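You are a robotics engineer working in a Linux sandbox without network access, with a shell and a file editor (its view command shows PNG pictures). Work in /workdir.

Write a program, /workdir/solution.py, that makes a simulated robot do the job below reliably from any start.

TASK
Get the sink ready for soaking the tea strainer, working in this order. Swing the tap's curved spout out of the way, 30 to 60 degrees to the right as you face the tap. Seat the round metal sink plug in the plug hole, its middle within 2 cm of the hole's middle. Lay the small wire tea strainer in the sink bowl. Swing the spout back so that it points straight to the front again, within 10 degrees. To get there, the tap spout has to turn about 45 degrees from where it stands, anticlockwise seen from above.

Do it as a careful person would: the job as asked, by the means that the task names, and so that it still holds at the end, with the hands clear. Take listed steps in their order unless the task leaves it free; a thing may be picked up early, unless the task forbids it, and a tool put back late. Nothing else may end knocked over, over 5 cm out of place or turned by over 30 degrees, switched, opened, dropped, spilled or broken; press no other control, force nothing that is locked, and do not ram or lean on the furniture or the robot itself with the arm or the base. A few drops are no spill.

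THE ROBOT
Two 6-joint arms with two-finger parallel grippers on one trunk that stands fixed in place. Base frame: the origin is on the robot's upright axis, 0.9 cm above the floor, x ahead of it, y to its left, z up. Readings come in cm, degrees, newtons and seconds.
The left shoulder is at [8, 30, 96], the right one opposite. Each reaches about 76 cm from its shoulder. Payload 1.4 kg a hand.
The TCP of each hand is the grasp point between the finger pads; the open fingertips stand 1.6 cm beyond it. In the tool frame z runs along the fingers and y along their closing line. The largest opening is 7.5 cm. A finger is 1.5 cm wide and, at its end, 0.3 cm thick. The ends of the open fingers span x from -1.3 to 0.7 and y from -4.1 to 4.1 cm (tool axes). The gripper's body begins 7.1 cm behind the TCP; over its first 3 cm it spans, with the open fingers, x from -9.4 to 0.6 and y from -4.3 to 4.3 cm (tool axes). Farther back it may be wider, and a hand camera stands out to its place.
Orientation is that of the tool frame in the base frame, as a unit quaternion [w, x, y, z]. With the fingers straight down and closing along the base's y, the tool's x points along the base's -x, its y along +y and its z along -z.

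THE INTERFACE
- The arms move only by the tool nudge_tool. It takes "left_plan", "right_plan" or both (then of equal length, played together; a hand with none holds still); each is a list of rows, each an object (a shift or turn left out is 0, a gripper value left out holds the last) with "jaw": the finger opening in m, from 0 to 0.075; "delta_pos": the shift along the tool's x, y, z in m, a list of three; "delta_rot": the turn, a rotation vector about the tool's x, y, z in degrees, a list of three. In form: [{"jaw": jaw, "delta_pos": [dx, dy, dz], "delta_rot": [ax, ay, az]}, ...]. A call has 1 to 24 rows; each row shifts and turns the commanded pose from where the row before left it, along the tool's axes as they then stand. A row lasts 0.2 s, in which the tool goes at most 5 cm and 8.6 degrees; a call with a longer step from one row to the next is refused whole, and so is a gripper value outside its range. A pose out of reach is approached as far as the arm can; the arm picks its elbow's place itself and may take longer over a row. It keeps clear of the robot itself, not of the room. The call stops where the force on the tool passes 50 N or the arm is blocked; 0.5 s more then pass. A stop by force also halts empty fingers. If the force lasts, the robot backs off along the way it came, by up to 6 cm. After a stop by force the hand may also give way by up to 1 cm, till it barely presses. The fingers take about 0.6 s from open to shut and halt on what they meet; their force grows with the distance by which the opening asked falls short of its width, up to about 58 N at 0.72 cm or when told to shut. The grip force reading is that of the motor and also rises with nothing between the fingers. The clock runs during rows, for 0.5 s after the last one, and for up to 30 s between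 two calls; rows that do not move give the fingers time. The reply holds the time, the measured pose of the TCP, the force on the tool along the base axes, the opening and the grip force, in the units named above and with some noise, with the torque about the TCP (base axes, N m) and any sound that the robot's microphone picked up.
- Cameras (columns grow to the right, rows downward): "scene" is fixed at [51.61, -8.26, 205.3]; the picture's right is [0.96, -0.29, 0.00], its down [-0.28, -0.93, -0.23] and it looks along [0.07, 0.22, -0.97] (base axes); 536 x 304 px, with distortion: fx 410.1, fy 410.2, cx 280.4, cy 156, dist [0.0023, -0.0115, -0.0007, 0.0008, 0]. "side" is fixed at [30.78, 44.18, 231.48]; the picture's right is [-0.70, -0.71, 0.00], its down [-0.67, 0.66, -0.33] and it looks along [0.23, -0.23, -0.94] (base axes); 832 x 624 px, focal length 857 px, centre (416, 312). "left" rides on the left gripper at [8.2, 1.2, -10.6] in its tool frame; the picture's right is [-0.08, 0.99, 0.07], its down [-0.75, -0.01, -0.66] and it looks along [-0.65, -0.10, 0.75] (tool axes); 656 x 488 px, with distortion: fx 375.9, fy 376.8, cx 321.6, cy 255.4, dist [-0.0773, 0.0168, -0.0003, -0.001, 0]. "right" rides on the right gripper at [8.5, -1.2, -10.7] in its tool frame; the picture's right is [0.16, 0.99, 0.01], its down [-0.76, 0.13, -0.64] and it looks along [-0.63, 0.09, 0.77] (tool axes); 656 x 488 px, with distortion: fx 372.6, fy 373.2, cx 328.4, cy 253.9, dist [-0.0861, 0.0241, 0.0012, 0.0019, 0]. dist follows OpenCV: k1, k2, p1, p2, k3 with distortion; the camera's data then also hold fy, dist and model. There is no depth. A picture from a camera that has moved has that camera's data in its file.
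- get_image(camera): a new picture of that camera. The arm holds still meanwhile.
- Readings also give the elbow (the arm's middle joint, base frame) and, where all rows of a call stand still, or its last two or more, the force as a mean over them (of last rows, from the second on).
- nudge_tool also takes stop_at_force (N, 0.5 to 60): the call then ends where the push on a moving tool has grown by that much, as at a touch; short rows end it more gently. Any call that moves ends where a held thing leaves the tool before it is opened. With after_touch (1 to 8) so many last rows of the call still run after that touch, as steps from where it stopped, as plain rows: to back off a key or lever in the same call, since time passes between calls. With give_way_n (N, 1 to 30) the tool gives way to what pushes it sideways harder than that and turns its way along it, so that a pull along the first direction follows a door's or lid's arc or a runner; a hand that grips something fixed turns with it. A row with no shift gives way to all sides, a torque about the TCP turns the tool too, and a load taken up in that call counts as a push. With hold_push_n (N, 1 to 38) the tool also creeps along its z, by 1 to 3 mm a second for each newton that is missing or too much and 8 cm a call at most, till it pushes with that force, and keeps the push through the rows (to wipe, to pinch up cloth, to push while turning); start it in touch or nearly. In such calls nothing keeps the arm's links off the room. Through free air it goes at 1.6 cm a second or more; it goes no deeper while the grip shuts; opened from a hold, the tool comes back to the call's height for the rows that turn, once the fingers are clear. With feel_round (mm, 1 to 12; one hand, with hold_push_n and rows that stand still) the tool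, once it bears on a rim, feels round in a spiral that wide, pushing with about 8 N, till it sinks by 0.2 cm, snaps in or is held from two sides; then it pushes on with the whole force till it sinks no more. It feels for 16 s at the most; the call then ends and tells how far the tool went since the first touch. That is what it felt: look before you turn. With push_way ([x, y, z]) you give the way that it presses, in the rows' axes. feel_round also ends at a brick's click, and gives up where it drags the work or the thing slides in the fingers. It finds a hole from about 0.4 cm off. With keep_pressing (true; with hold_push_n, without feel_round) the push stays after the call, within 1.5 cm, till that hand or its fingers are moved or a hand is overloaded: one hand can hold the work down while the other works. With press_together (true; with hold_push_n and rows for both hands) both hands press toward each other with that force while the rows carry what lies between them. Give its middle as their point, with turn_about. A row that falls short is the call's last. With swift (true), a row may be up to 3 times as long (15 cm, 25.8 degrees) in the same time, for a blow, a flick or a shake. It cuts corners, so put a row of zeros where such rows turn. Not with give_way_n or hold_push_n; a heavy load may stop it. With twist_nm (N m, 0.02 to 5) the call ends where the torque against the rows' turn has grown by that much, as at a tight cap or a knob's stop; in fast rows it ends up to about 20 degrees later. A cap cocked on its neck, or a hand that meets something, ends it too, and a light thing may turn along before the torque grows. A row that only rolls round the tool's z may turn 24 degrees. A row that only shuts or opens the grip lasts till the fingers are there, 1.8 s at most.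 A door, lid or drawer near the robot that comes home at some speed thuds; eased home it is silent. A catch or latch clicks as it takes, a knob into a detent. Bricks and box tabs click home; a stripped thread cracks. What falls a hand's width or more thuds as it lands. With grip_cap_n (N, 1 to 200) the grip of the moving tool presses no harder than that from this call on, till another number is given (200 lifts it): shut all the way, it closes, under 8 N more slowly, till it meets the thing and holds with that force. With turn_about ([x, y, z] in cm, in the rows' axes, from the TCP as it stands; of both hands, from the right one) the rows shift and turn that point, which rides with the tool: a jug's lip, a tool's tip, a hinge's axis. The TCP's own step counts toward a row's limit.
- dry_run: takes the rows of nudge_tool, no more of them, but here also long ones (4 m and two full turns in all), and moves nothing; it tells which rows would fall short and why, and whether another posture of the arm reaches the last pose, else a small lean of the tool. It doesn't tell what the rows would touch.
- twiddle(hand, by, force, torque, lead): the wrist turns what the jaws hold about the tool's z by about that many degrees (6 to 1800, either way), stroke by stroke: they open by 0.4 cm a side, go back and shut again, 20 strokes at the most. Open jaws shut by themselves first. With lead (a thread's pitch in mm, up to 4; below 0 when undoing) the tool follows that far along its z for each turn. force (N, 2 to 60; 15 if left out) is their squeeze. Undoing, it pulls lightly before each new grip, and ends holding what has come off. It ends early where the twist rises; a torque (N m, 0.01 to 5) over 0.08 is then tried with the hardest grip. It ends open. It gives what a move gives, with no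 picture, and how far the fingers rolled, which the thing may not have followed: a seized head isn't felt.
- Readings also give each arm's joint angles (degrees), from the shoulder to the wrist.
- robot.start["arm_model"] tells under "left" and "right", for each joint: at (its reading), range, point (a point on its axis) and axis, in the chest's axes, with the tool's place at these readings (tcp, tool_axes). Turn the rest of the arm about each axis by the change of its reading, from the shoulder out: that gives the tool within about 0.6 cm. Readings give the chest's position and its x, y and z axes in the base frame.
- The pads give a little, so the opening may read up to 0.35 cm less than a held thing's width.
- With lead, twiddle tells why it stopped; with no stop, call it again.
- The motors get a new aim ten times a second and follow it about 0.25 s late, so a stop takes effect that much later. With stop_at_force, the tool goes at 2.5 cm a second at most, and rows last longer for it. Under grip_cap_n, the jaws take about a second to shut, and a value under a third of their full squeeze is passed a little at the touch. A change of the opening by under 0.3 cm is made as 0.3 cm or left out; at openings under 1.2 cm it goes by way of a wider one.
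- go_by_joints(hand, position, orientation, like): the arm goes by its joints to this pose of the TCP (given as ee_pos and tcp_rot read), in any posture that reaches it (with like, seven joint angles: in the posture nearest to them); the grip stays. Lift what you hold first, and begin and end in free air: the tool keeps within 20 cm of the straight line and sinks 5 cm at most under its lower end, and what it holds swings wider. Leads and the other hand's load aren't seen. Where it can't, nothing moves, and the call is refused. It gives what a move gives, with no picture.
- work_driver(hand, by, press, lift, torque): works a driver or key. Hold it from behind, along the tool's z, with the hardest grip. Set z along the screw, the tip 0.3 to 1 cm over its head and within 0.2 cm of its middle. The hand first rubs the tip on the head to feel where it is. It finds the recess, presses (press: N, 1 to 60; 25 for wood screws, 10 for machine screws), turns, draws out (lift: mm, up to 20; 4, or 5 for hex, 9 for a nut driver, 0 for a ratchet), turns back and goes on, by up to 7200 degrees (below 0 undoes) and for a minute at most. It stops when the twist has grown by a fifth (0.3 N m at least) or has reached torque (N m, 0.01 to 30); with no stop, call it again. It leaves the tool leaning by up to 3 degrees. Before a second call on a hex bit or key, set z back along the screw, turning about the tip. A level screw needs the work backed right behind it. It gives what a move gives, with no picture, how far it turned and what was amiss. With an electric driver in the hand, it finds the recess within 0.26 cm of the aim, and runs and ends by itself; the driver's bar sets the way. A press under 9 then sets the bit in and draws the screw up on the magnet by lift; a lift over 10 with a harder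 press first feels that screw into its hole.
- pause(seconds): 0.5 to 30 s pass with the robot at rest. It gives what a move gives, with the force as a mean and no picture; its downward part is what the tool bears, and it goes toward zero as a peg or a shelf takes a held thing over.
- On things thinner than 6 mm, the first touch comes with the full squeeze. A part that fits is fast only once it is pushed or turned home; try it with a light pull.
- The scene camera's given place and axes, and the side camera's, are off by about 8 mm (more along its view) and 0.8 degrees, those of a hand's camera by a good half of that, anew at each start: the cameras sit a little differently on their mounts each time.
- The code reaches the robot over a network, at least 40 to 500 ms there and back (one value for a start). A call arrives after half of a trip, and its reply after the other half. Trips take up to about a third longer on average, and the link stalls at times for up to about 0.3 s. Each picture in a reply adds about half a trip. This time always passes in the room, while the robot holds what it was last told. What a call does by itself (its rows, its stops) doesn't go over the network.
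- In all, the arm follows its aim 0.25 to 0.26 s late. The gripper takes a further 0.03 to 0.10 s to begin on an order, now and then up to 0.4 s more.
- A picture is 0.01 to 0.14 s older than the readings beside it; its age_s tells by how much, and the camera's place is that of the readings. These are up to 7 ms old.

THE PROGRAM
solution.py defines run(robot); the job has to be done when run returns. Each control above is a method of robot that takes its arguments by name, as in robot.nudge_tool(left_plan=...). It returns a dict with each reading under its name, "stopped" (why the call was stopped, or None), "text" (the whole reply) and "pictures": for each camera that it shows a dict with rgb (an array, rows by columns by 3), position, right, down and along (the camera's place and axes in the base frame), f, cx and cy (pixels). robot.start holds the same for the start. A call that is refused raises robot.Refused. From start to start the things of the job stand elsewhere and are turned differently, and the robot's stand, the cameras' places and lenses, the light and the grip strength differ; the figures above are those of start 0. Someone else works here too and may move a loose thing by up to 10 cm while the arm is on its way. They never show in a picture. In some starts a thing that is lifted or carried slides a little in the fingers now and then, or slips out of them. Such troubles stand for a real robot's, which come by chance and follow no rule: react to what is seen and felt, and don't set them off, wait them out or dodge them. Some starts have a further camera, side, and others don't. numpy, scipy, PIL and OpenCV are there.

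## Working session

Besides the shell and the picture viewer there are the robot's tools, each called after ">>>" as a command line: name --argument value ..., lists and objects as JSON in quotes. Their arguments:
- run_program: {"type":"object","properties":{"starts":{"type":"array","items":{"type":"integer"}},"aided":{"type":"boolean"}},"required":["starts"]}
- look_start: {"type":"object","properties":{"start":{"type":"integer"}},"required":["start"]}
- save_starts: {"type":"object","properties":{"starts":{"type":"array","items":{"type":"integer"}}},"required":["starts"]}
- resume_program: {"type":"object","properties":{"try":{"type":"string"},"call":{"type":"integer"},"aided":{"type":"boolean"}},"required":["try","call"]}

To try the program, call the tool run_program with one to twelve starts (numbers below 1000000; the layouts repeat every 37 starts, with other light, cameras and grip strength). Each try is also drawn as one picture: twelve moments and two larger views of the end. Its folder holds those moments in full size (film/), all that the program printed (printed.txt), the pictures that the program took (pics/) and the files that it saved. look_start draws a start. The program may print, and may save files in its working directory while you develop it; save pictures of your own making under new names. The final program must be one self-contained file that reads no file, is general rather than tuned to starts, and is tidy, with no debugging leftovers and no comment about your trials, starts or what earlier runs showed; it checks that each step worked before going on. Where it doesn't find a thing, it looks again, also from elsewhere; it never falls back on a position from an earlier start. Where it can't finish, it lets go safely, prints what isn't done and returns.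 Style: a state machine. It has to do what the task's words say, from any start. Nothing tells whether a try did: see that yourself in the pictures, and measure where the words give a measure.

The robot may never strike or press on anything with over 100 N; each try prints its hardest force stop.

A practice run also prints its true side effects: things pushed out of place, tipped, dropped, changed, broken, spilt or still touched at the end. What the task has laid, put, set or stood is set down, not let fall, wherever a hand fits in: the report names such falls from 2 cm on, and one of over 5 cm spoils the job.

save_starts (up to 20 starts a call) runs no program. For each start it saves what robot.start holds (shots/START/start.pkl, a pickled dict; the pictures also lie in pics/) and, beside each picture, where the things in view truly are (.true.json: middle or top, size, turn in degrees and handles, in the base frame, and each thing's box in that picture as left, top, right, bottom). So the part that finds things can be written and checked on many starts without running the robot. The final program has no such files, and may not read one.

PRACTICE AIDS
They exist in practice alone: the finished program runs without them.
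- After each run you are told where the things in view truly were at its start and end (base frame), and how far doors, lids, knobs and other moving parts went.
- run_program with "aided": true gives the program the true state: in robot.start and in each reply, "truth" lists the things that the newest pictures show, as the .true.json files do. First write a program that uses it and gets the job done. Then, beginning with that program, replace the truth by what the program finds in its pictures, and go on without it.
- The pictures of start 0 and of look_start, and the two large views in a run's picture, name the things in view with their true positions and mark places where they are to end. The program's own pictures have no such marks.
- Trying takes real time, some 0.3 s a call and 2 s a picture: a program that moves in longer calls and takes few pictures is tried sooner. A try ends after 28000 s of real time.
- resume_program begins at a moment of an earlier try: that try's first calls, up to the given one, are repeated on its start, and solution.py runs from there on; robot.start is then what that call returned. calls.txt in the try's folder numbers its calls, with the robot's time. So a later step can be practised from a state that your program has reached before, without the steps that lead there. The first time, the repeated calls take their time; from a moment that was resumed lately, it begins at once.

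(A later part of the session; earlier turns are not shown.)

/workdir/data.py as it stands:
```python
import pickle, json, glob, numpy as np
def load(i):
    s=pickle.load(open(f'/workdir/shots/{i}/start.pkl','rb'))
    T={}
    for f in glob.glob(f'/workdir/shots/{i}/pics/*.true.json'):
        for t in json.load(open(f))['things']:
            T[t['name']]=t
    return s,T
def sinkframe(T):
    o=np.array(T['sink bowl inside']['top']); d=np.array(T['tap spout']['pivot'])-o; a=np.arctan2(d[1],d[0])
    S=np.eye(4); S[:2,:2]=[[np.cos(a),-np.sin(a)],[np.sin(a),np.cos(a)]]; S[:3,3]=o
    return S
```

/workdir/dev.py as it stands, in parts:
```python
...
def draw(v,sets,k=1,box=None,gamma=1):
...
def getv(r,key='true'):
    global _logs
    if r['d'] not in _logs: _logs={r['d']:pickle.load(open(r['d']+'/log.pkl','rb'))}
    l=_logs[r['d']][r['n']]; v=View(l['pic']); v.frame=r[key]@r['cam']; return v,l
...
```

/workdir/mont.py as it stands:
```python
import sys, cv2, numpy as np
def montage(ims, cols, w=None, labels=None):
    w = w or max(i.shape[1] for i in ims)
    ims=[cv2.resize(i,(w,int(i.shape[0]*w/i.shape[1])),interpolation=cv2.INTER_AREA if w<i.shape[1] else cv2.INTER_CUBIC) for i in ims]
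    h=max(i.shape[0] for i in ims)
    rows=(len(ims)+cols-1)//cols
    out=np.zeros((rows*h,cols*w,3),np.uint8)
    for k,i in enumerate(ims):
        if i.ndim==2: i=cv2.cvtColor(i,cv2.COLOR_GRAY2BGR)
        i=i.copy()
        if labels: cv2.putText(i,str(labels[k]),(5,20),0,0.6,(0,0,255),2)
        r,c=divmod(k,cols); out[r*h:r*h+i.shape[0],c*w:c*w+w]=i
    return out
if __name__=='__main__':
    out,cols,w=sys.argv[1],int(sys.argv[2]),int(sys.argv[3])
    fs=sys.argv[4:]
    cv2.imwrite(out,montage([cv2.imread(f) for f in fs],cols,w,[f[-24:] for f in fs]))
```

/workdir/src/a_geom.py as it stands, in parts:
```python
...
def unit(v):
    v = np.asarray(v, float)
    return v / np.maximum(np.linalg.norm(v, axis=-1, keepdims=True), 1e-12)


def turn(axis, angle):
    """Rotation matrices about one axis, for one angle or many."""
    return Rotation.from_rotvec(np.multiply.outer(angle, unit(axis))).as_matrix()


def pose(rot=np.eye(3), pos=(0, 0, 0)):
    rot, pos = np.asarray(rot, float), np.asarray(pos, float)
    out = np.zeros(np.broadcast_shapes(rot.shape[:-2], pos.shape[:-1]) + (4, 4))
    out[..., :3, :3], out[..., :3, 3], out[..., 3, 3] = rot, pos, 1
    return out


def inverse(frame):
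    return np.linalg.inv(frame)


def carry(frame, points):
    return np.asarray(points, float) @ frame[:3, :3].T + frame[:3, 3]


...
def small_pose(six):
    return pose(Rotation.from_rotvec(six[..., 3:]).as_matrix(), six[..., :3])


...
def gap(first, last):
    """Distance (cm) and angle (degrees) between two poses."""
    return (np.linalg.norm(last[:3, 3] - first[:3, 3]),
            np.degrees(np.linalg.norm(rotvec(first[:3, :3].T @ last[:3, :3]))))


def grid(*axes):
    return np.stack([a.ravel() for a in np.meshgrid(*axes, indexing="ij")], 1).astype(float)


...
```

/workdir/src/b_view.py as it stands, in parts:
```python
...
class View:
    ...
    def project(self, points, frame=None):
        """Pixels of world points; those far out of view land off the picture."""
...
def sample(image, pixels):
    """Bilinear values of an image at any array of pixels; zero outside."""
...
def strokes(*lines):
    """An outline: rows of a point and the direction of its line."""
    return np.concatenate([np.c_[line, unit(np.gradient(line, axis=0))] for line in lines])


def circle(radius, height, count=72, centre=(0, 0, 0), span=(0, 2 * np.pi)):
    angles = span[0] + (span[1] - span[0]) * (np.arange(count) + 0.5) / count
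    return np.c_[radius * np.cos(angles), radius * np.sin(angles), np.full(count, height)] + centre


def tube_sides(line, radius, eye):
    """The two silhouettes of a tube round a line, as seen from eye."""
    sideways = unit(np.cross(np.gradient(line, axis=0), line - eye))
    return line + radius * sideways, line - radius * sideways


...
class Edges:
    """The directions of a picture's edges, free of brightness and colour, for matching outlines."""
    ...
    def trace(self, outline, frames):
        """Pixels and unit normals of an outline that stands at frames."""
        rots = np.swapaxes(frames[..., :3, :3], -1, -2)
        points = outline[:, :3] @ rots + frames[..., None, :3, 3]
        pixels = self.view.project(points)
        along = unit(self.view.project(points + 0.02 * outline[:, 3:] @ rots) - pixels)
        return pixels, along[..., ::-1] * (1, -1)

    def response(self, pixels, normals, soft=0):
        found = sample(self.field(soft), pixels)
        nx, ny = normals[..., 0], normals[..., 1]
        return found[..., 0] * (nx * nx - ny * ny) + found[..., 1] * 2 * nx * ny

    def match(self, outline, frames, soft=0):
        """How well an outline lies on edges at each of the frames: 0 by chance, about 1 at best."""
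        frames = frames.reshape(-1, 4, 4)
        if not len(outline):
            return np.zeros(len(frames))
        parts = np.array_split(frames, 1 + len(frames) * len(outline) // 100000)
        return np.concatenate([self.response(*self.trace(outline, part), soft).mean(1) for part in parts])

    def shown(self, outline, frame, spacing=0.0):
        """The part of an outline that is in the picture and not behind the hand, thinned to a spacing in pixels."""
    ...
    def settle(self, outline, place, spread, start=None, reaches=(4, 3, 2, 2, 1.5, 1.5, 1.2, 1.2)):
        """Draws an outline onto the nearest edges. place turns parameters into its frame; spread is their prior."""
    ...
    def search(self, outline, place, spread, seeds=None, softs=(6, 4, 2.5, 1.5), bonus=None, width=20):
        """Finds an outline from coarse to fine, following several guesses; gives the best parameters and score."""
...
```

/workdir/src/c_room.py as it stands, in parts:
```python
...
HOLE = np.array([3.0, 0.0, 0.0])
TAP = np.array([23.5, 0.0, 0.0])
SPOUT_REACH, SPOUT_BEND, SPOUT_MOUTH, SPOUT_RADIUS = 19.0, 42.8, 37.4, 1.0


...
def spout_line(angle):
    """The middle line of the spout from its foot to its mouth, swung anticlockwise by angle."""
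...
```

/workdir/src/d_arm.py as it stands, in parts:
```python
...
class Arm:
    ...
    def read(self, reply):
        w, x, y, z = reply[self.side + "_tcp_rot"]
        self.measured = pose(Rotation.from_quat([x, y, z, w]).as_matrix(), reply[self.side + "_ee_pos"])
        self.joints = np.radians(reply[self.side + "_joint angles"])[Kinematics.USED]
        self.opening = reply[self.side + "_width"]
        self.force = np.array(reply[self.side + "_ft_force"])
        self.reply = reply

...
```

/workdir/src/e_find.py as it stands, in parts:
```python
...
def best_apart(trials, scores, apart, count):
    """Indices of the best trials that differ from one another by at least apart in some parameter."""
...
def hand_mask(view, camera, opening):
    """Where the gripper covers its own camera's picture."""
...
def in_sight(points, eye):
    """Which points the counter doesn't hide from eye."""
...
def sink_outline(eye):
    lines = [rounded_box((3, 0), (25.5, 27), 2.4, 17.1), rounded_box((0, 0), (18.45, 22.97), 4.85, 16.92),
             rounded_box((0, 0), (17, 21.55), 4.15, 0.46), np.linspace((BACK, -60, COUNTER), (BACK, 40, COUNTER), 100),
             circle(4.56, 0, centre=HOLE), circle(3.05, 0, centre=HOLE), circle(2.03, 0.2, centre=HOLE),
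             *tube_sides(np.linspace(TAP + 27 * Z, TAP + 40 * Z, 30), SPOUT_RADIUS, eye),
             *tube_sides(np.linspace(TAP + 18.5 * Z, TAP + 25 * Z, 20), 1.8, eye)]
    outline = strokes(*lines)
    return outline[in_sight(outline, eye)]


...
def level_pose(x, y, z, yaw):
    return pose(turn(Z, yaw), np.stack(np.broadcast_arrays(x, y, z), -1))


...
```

View /workdir/tmp/m.png

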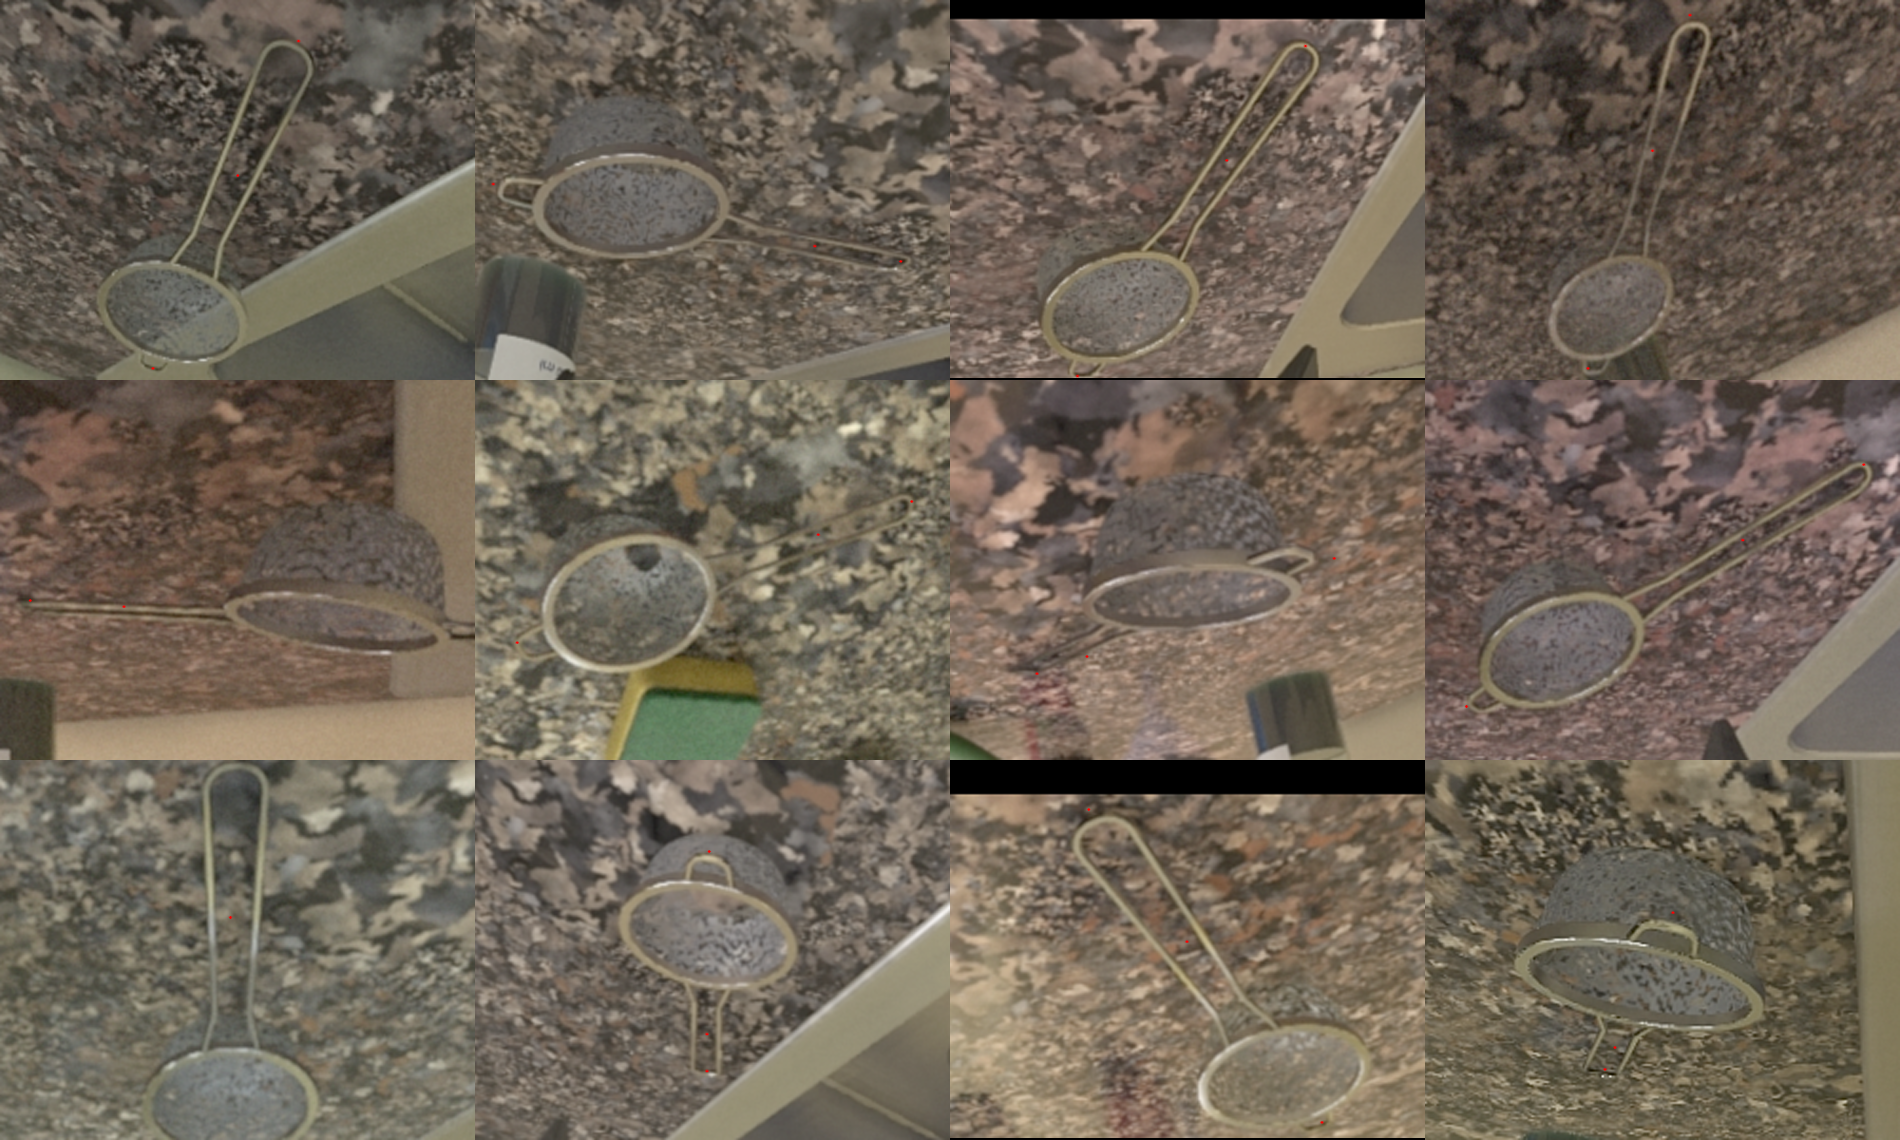

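```bash
cd /workdir && cat > tune.py <<'E'
from dev import *
R=pickle.load(open('tmp/prep.pkl','rb'))
def half(r,z,eye,far,n=16,w=1.45):
    a=np.arctan2(eye[1],eye[0])+np.pi*far; return circle(r,z,n,span=(a-w,a+w))
def plug(g,eye):
    return [circle(g['r'],g['z'],64),half(g['r0'],g['z0'],eye,0,24,1.2),half(g['kr'],g['kz'],eye,0),half(g['kr2'],g['kz2'],eye,1),half(g['sr'],g['sz'],eye,0,8),
        *tube_sides(np.linspace(1.1*Z,1.5*Z,4),g['tr'],eye)]
def strainer(g,eye):
    a=np.r_[np.linspace((-3.3,g['y0'],g['hz']),(g['x1'],g['y1'],g['hz']),4)[:-1],np.linspace((g['x1'],g['y1'],g['hz']),(g['x2'],g['y2'],g['hz2']),24)]
    wire=np.r_[a,circle(g['y2'],g['hz2'],8,(g['x2'],0,0),(np.pi/2,1.5*np.pi)),a[::-1]*(1,-1,1)]
    return [half(g['ro'],0,eye,0,28),half(g['ro2'],g['zo2'],eye,1,28),half(g['ri'],g['zi'],eye,0,24),half(g['ri2'],g['zi2'],eye,1,24),half(g['rb'],g['zb'],eye,0,24),*tube_sides(wire,g['wr'],eye)]
def spout(g,eye):
    global SPOUT_REACH,SPOUT_BEND,SPOUT_MOUTH
    SPOUT_REACH,SPOUT_BEND,SPOUT_MOUTH=g['reach'],g['bend'],g['mouth']; l=spout_line(0)
    return [*tube_sides(l,g['r'],eye),half(g['r'],0,eye-l[-1],0,6,1)+l[-1]]
def frame(kind,r,l):
    if kind is spout: return np.eye(4)
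    if kind is plug: return pose(pos=carry(inverse(r['S']),l['T']['plug']['centre'])*[1,1,0])
    T=l['T']['tea strainer']; F=inverse(r['S'])@pose(turn(Z,np.radians(T['yaw'])),T['centre']); F[2,3]=17
    return F@pose(turn(Y,-np.radians(14)),(4.4,0,3.75))
kind,tags,g,sp={'p':(plug,('plug','plugnear','floor'),dict(r=3.38,z=.33,r0=3.3,z0=0,kr=.9,kz=2,kr2=.85,kz2=2.45,sr=.5,sz=1.05,tr=.47),[.3,.3,.15,1e-3,1e-3,1e-3]),
 's':(strainer,('str','strnear','counter'),dict(y0=.85,x1=-4.3,y1=.58,x2=-13.2,y2=.8,hz=-.25,hz2=-.25,ro=3.2,ro2=3.25,zo2=0,ri=2.85,zi=0,ri2=2.85,zi2=0,rb=3.25,zb=-.5,wr=.1),[.4,.4,.3,.1,.02,.03]),
 't':(spout,('spout','sink','counter'),dict(reach=19,bend=42.8,mouth=37.4,r=1.),[.2,.2,.1,1e-3,1e-3,1e-3])}[sys.argv[1]]
items=[]
for r in R:
    if r['tag'] not in tags: continue
    v,l=getv(r); e=Edges(v,hand_mask(v,r['cam'],r['w'])); e.speckle=None; F=frame(kind,r,l); items.append([e,F,np.zeros(6),r])
def out(g,e,F): return strokes(*kind(g,carry(inverse(F),e.view.frame[:3,3])))
def total(g): return np.mean([e.match(out(g,e,F@small_pose(x)),F@small_pose(x))[0] for e,F,x,r in items])
for it,step in enumerate((.2,.1,.1,.05,.05,.05,.025,.025)):
    for I in items:
        e,F,x,r=I; o=e.shown(out(g,e,F),F); pl=lambda s:F@small_pose(s)
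        I[2]=e.search(o,pl,sp,softs=(2.5,1.5),width=4)[0] if it in(0,3) else e.settle(o,pl,sp,x,(1.5,1,1)); e.fields={0:e.fields[0]}
    best=total(g)
    for k in g:
        for d in (step,-step):
            while (t:=total({**g,k:g[k]+d}))>best+1e-4: best=t; g[k]=round(g[k]+d,3)
print(best,g)
X_=np.array([I[2] for I in items]); print('mean',np.median(X_,0)*[1,1,1,57,57,57],'sd',X_.std(0)*[1,1,1,57,57,57])
S=np.array([[e.match(strokes(k),F@small_pose(x))[0] for k in kind(g,carry(inverse(F),e.view.frame[:3,3]))] for e,F,x,r in items]); print(S.mean(0))
if kind is strainer: print([(I[3]['d'][-3:],round(I[2][3]*57)) for I in items])
E
export OMP_NUM_THREADS=1 OPENBLAS_NUM_THREADS=1; (python tune.py p; python tune.py t) & python tune.py s; wait
```

```text
0.41049538267627095 {'r': 3.38, 'z': 0.33, 'r0': 3.3, 'z0': 0.225, 'kr': 1.05, 'kz': 1.925, 'kr2': 0.825, 'kz2': 2.475, 'sr': 0.675, 'sz': 0.8, 'tr': 0.92}
mean [ 0.07 -0.02  0.    0.   -0.    0.  ] sd [0.19 0.16 0.08 0.01 0.01 0.  ]
[0.48 0.49 0.23 0.3  0.48 0.14 0.16]
0.4706433493685942 {'y0': 1.1, 'x1': -4.875, 'y1': 0.58, 'x2': -13.1, 'y2': 0.775, 'hz': -0.125, 'hz2': -0.225, 'ro': 3.25, 'ro2': 3.25, 'zo2': 0, 'ri': 3.25, 'zi': 0, 'ri2': 3.25, 'zi2': 0, 'rb': 3.025, 'zb': -0.5, 'wr': 0.0}
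mean [-0.01 -0.05 -0.05  0.81  0.5  -0.44] sd [0.38 0.38 0.26 2.83 1.03 1.25]
[0.56 0.59 0.56 0.58 0.21 0.44 0.44]
[('111', 5), ('111', 3), ('111', 0), ('112', 4), ('112', -1), ('112', 3), ('113', 1), ('113', 2), ('113', 0), ('114', 11), ('114', 7), ('114', 3), ('115', -1), ('115', 0), ('115', -1), ('116', 5), ('116', 1), ('116', 0), ('118', 3), ('118', -1), ('118', 0), ('120', 5), ('120', 2), ('120', -1), ('126', 1), ('126', 0), ('126', -2), ('132', 1), ('132', 1), ('132', 1), ('134', -3), ('134', -4), ('134', -1), ('146', 1), ('146', 2), ('146', 0)]
0.17634028141414776 {'reach': 19, 'bend': 42.8, 'mouth': 37.4, 'r': 1.125}
mean [ 0.06  0.    0.    0.    0.   -0.  ] sd [0.1  0.08 0.07 0.01 0.01 0.01]
[0.18 0.17 0.22]
```

```bash
cd /workdir && cat > t10.py <<'E'
from dev import *
R=pickle.load(open('tmp/prep.pkl','rb')); C=[]
for r in R:
    v,l=getv(r); m=np.float32(~hand_mask(v,r['cam'],r['w'])); L=spout_line(0); px=v.project(L); vis=sample(m,px).mean(); eye=v.frame[:3,3]
    if vis>.6: C.append((-abs(unit(eye-(14,0,45))[1])*vis,r['d'],r['n'],r))
C.sort(key=lambda c:c[:3]); ims=[]
for c in C[:8]:
    v,l=getv(c[3]); px=v.project(L); m=(px.min(0)+px.max(0))/2; h=max(np.ptp(px,axis=0))*.65
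    ims.append(cv2.resize(draw(v,[(np.concatenate(tube_sides(L,1.1,v.frame[:3,3])),(0,0,255))],220/h,(m[0]-h,m[1]-h,m[0]+h,m[1]+h),0.8),(440,440)))
cv2.imwrite('tmp/m.png',montage(ims,4))
E
python t10.py
```

```text
(no output)
```

View /workdir/tmp/m.png

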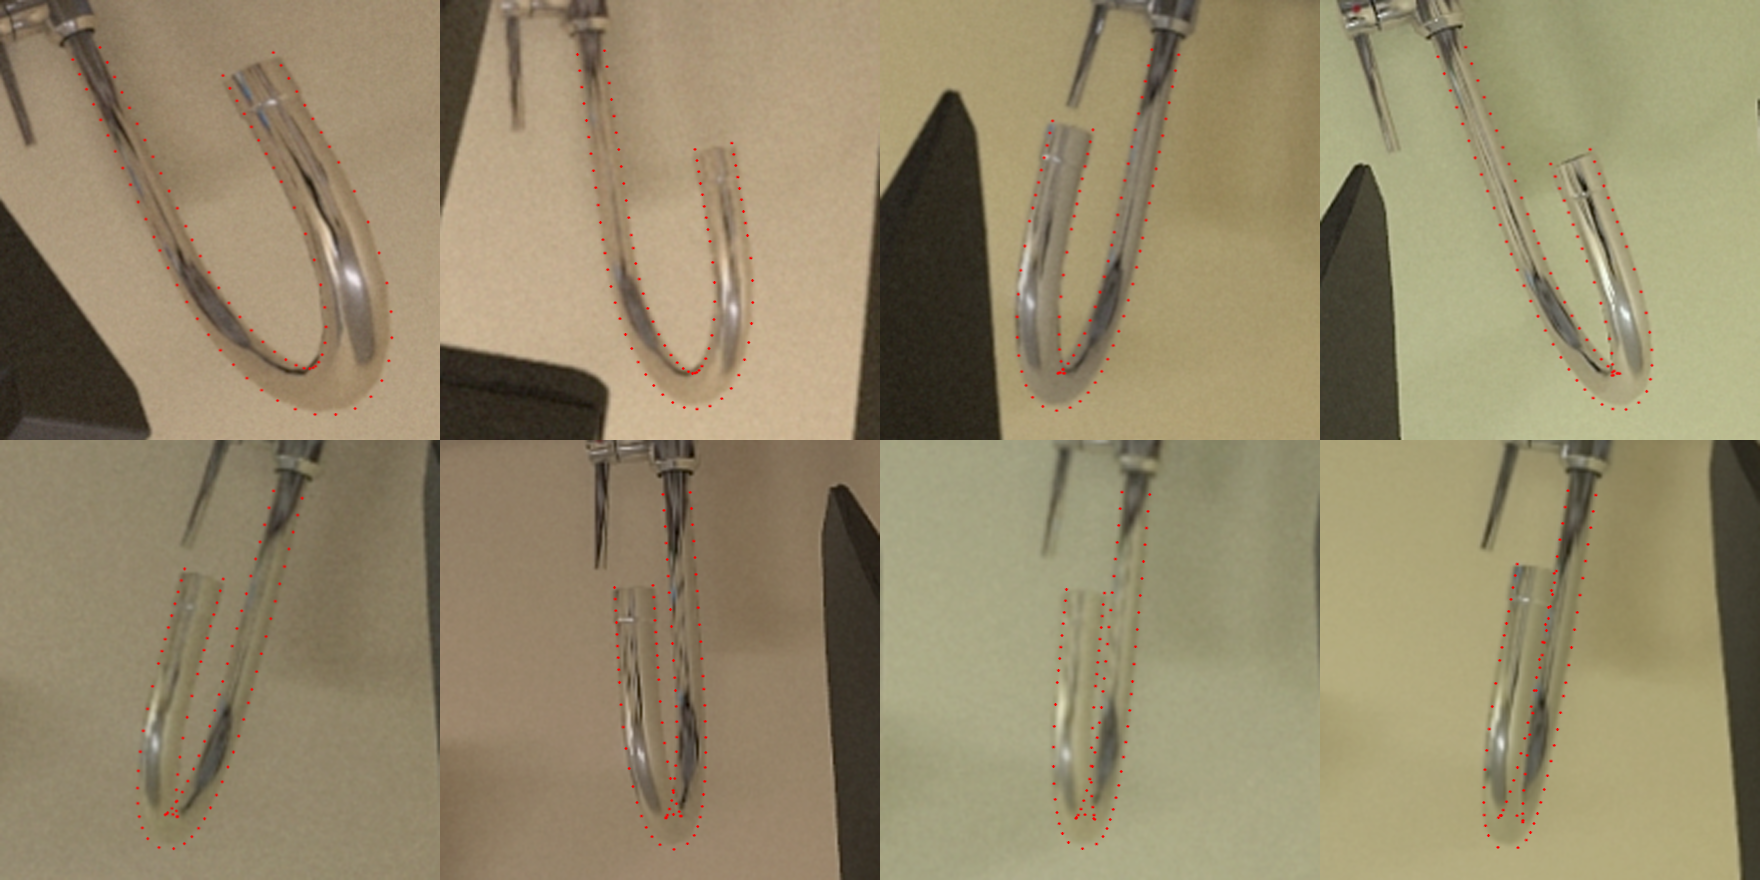

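```bash
cd /workdir && cat > src/f_things.py <<'E'


# ---------------------------------------------------------------- finding the spout, the plug and the strainer

def find_spout(edges):
    """The spout's angle and its score: the streaks of the chrome run along the tube and end at its sides."""
    eye, angles, scores = edges.view.frame[:3, 3], np.radians(np.arange(-30, 85, 0.5)), []
    for angle in angles:
        line = spout_line(angle)[21:]
        within = strokes(*[side for radius in (0.2, 0.6, 1.05) for side in tube_sides(line, radius, eye)])
        beside = strokes(*[side for radius in (1.7, 2.1) for side in tube_sides(line, radius, eye)])
        scores.append(edges.match(within, np.eye(4), 1)[0] - edges.match(beside, np.eye(4), 1)[0])
    return angles[np.argmax(scores)], max(scores)


def plug_outline():
    """The plug's edge, stem and knob as seen from its own +x."""
    near, far = (-1.45, 1.45), (np.pi - 1.45, np.pi + 1.45)
    return strokes(circle(PLUG_RADIUS, 0.33, 64), circle(0.5, 1.0, 8, span=near),
                   circle(0.92, 2.0, 16, span=near), circle(0.83, 2.47, 16, span=far))


def find_plug(edges, near=(0, 0), within=30):
    """The middle of the plug's underside on the bowl's floor, and its score."""
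    eye, outline = edges.view.frame[:3, 3], plug_outline()
    drain = strokes(*[circle(radius, height, 48, HOLE) for radius, height in DRAIN_RINGS])
    drain_seen = np.maximum(edges.response(*edges.trace(drain, np.eye(4)), 1), 0)

    def facing(points):
        return pose(turn(Z, np.arctan2(eye[1] - points[..., 1], eye[0] - points[..., 0])), points)

    def contradiction(frames, soft=0):
        covered = np.linalg.norm(frames[:, None, :2, 3] - drain[:, :2], axis=2) < PLUG_RADIUS - 0.2
        return -(covered @ drain_seen) / 150

    spots = grid(np.arange(-15, 15.1, 0.25), np.arange(-19.5, 19.6, 0.25), [0])
    spots = spots[in_sight(spots, eye) & (np.linalg.norm(spots[:, :2] - near[:2], axis=1) < within)]
    fits = [(HOLE, 0.0)]
    if len(spots):
        frames = facing(spots)
        for spot in spots[best_apart(spots, edges.match(outline[::2], frames, 1.5) + contradiction(frames), 1.0, 6)]:
            shift, score = edges.search(outline, lambda by: facing(spot + by), (0.6, 0.6, 0.15), softs=(2.5, 1.5),
                                        bonus=contradiction, width=3)
            fits.append((spot + shift, score))
    return max(fits, key=lambda fit: fit[1])


def strainer_outline(pixel):
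    """The rim and the handle's wire, which shows at least two pixels wide. The rim's top is z = 0, the handle -x."""
    side = np.r_[np.linspace((-3.3, 0.9, -0.2), (-4.4, 0.6, -0.2), 4)[:-1],
                 np.linspace((-4.4, 0.6, -0.2), (-13.1, 0.8, -0.2), 24)]
    wire = np.r_[side, circle(0.8, -0.2, 8, (-13.1, 0, 0), (0.5 * np.pi, 1.5 * np.pi)), side[::-1] * (1, -1, 1)]
    return strokes(circle(3.25, 0, 64), circle(2.87, 0, 32)), wire, np.hypot(0.08, 1.1 * pixel)


def find_strainer(edges, low, high, level, lying=STRAINER_UPRIGHT):
    """The strainer's frame, with its cup between two corners on a level surface, and its score."""
    eye = edges.view.frame[:3, 3]
    spots = grid(np.arange(low[0], high[0], 0.4), np.arange(low[1], high[1], 0.4), [level])
    cups = spots + lying[:3, 3]
    spots = spots[in_sight(cups, eye) & (sample(edges.open, edges.view.project(cups)) > 0.5)]
    if not len(spots):
        return None, 0.0
    rim = strokes(circle(3.1, 0, 28))
    scores = np.max([edges.match(rim, level_pose(*spots.T, yaw) @ lying, 2.5) for yaw in np.arange(8) * np.pi / 4], 0)
    guesses, fits = [], []
    for spot in spots[best_apart(spots, scores, 0.9, 25)]:
        rim, wire, _ = strainer_outline(0)
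        trials = grid((-0.3, 0, 0.3), (-0.3, 0, 0.3), [0], np.radians(np.arange(0, 360, 2.5))) + (*spot, 0)
        scores = edges.match(np.r_[rim, strokes(wire, wire)][::3], level_pose(*trials.T) @ lying, 2.5)
        guesses += [(*trials[k], scores[k]) for k in best_apart(trials, scores, (9, 9, 9, 0.3), 3)]
    guesses = np.array(guesses)
    for guess in guesses[best_apart(guesses[:, :4], guesses[:, 4], (1.5, 1.5, 1.5, 0.2), 8), :4]:
        fits.append(fit_strainer(edges, level_pose(*guess) @ lying, (0.5, 0.5, 0.25, 0.04, 0.02, 0.07)))
    return max(fits, key=lambda fit: fit[1])


def fit_strainer(edges, rough, spread, width=3):
    eye = carry(inverse(rough), edges.view.frame[:3, 3])
    rim, wire, thickness = strainer_outline(np.linalg.norm(eye + 8 * X) / edges.view.focal[0])
    outline = np.r_[rim, strokes(*tube_sides(wire, thickness, eye))]
    values, score = edges.search(outline, lambda six: rough @ small_pose(six), spread, softs=(4, 2.5, 1.5), width=width)
    return rough @ small_pose(values), score
E
python - <<'E'
s=open('src/c_room.py').read()
s=s.replace("37.4, 1.0\n","37.4, 1.05\nDRAIN_RINGS = ((4.56, 0.0), (3.05, 0.0), (2.03, 0.2))\nPLUG_RADIUS = 3.38\nSTRAINER_UPRIGHT = pose(turn(Y, np.radians(-14)), (0, 0, 3.72))\n")
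open('src/c_room.py','w').write(s)
s=open('src/e_find.py').read()
s=s.replace("circle(4.56, 0, centre=HOLE), circle(3.05, 0, centre=HOLE), circle(2.03, 0.2, centre=HOLE),","*[circle(radius, height, centre=HOLE) for radius, height in DRAIN_RINGS],")
open('src/e_find.py','w').write(s)
E
cat > t11.py <<'E'
from dev import *
from multiprocessing import Pool
R=pickle.load(open('tmp/prep.pkl','rb')); what=sys.argv[1]
def one(d):
  txt=d[-3:]
  for r in R:
    if r['d']!=d: continue
    if r['tag'] not in {'t':('spout','sink'),'p':('sink','floor','plug','plugnear','holenear'),'s':('counter','str','strnear')}[what]: continue
    v,l=getv(r); e=Edges(v,hand_mask(v,r['cam'],r['w'])); t=time.time(); txt+=' | '+r['tag'][:5]
    if what=='t':
        a,s=find_spout(e); txt+=' %.1f %.2f vis %.1f'%(np.degrees(a),s,sample(e.open,v.project(spout_line(0)[21:])).mean())
    if what=='p':
        p=carry(inverse(r['S']),l['T']['plug']['centre'])*[1,1,0]; c=circle(3.4,.3,24,p); vis=(sample(e.open,v.project(c))*in_sight(c,v.frame[:3,3])).mean()
        q,s=find_plug(e); txt+=' v%.1f %.2f e%.1f'%(vis,s,np.linalg.norm(q-p))
    if what=='s':
        T=l['T']['tea strainer']; F=inverse(r['S'])@pose(turn(Z,np.radians(T['yaw'])),T['centre']); F[2,3]=17; F=F@pose(pos=(4.4,0,0))@STRAINER_UPRIGHT
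        G,s=find_strainer(e,(-28,-62),(24,-20),17); txt+=' %.2f e%.1f %.0f'%(s,*gap(F,G))
        c=v.project(carry(F,grid((-14,5),(-3.3,3.3),(0,)))); m=np.uint8(e.open==0); cv2.fillConvexPoly(m,cv2.convexHull(np.int32(c)),1)
        txt+=' (%.2f)'%find_strainer(Edges(v,m>0),(-28,-62),(24,-20),17)[1]
  print(txt,'%.1fs'%(time.time()-t))
Pool(2).map(one,sorted({r['d'] for r in R}))
E
export OMP_NUM_THREADS=1 OPENBLAS_NUM_THREADS=1; for k in t p s; do python t11.py $k | sort; done
```

```text
111 | sink 2.0 0.01 vis 0.0 | spout 0.5 0.22 vis 1.0 0.1s
112 | sink 43.0 0.03 vis 0.0 | spout 0.0 0.23 vis 1.0 0.2s
115 | sink -4.5 0.20 vis 1.0 | spout -4.0 0.13 vis 1.0 0.1s
116 | sink -1.0 0.14 vis 0.5 | spout -1.0 0.15 vis 1.0 0.1s
126 | sink -30.0 0.00 vis 0.0 | spout 0.0 0.16 vis 1.0 0.2s
132 | sink 58.5 0.02 vis 0.0 | spout 0.0 0.26 vis 1.0 0.1s
111 | sink v1.0 0.51 e0.0 | floor v1.0 0.43 e0.0 | plug v1.0 0.42 e0.2 | plugn v1.0 0.55 e0.1 | holen v0.6 0.22 e0.1 0.4s
112 | sink v0.0 0.26 e28.6 | floor v0.3 0.19 e34.1 | plug v1.0 0.52 e0.1 | holen v0.0 0.18 e26.8 0.4s
113 | sink v1.0 0.43 e0.2 | floor v1.0 0.36 e0.2 | plug v1.0 0.51 e0.1 | plugn v1.0 0.51 e0.1 | holen v1.0 0.50 e0.1 0.4s
114 | sink v1.0 0.30 e0.2 | floor v1.0 0.31 e0.1 | plug v1.0 0.45 e0.3 | holen v1.0 0.23 e0.1 0.4s
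115 | sink v1.0 0.47 e0.1 | floor v0.8 0.29 e0.2 | plug v1.0 0.47 e0.3 | plugn v1.0 0.41 e0.1 | holen v0.8 0.40 e0.1 0.4s
116 | sink v1.0 0.38 e0.4 | floor v1.0 0.27 e0.5 | plug v1.0 0.32 e0.1 | plugn v1.0 0.36 e0.1 | holen v1.0 0.42 e0.1 0.4s
118 | sink v1.0 0.33 e0.2 | floor v1.0 0.47 e0.2 | plug v1.0 0.52 e0.2 | plugn v1.0 0.32 e0.2 | holen v1.0 0.37 e0.1 0.4s
120 | sink v1.0 0.46 e0.2 | floor v1.0 0.37 e0.1 | plug v1.0 0.49 e0.2 | plugn v1.0 0.34 e1.1 | holen v0.5 0.21 e24.5 0.4s
126 | sink v0.0 0.25 e24.9 | floor v0.0 0.21 e24.9 | plug v1.0 0.38 e0.1 | plugn v0.3 0.17 e0.4 | holen v0.0 0.17 e26.9 0.4s
132 | sink v1.0 0.27 e23.0 | floor v1.0 0.30 e20.9 | plug v1.0 0.43 e0.2 | plugn v1.0 0.38 e0.1 | holen v1.0 0.34 e0.0 0.3s
134 | sink v1.0 0.20 e0.3 | floor v1.0 0.27 e0.4 | plug v1.0 0.28 e0.4 | plugn v1.0 0.37 e0.2 | holen v1.0 0.37 e0.2 0.4s
146 | sink v0.0 0.23 e26.6 | floor v0.0 0.19 e43.3 | plug v1.0 0.31 e0.0 | plugn v0.4 0.16 e0.5 | holen v0.0 0.19 e36.3 0.4s
111 | count 0.48 e17.7 155 (0.48) | str 0.53 e0.3 3 (0.51) | strne 0.48 e9.1 159 (0.47) 1.3s
112 | count 0.32 e27.1 54 (0.30) | str 0.28 e33.2 68 (0.28) | strne 0.43 e16.5 105 (0.43) 1.4s
113 | count 0.34 e0.7 4 (0.32) | str 0.38 e18.7 161 (0.38) | strne 0.53 e20.9 148 (0.53) 1.3s
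114 | count 0.33 e0.5 6 (0.16) | str 0.52 e25.8 84 (0.52) | strne 0.57 e24.1 95 (0.57) 1.3s
115 | count 0.55 e11.7 93 (0.55) | str 0.46 e10.2 92 (0.48) | strne 0.30 e2.7 5 (0.35) 1.4s
116 | count 0.40 e42.1 69 (0.48) | str 0.29 e0.3 6 (0.35) | strne 0.34 e35.9 51 (0.35) 1.4s
118 | count 0.54 e31.1 30 (0.54) | str 0.47 e23.6 38 (0.47) | strne 0.28 e26.5 72 (0.28) 1.4s
120 | count 0.28 e0.2 5 (0.20) | str 0.46 e19.5 167 (0.46) | strne 0.45 e19.2 108 (0.41) 1.3s
126 | count 0.59 e20.9 170 (0.60) | str 0.52 e0.2 1 (0.51) | strne 0.48 e23.5 164 (0.48) 1.3s
132 | count 0.57 e31.6 22 (0.57) | str 0.39 e34.1 66 (0.41) | strne 0.56 e27.7 12 (0.56) 1.4s
134 | count 0.51 e14.4 160 (0.53) | str 0.57 e21.0 161 (0.45) | strne 0.29 e0.7 1 (0.21) 1.3s
146 | count 0.28 e1.4 2 (0.24) | str 0.51 e20.1 37 (0.51) | strne 0.35 e13.3 35 (0.35) 1.4s
```

```bash
cd /workdir
sed -i "s/time.time()-t))$/time.time()-t),flush=True)/" t11.py; cat > t8.py <<'E'
from dev import *
R=pickle.load(open('tmp/prep.pkl','rb')); ims=[];b=[];c_=[]
for d,t in (('132','sink'),('132','floor'),('134','sink'),('134','floor'),('116','floor'),('134','plug'),('114','floor')):
    r=[r for r in R if r['d'].endswith(d) and r['tag']==t][0]
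    v,l=getv(r); p=carry(inverse(r['S']),l['T']['plug']['centre'])*[1,1,0]; c=v.project(p+Z); e=Edges(v,hand_mask(v,r['cam'],r['w'])); box=(c[0]-50,c[1]-50,c[0]+50,c[1]+50)
    ims.append(draw(v,[],2.4,box,0.6))
    v.rgb=np.uint8(np.dstack([np.clip(np.linalg.norm(e.fields[0],axis=2)*200,0,255)]*3)); b.append(draw(v,[],2.4,box))
    v.rgb=np.uint8(np.dstack([np.clip(e.speckle*255,0,255)]*3)); c_.append(draw(v,[],2.4,box))
cv2.imwrite('tmp/m.png',montage(ims+b+c_,7))
E
python t8.py
```

```text
(no output)
```

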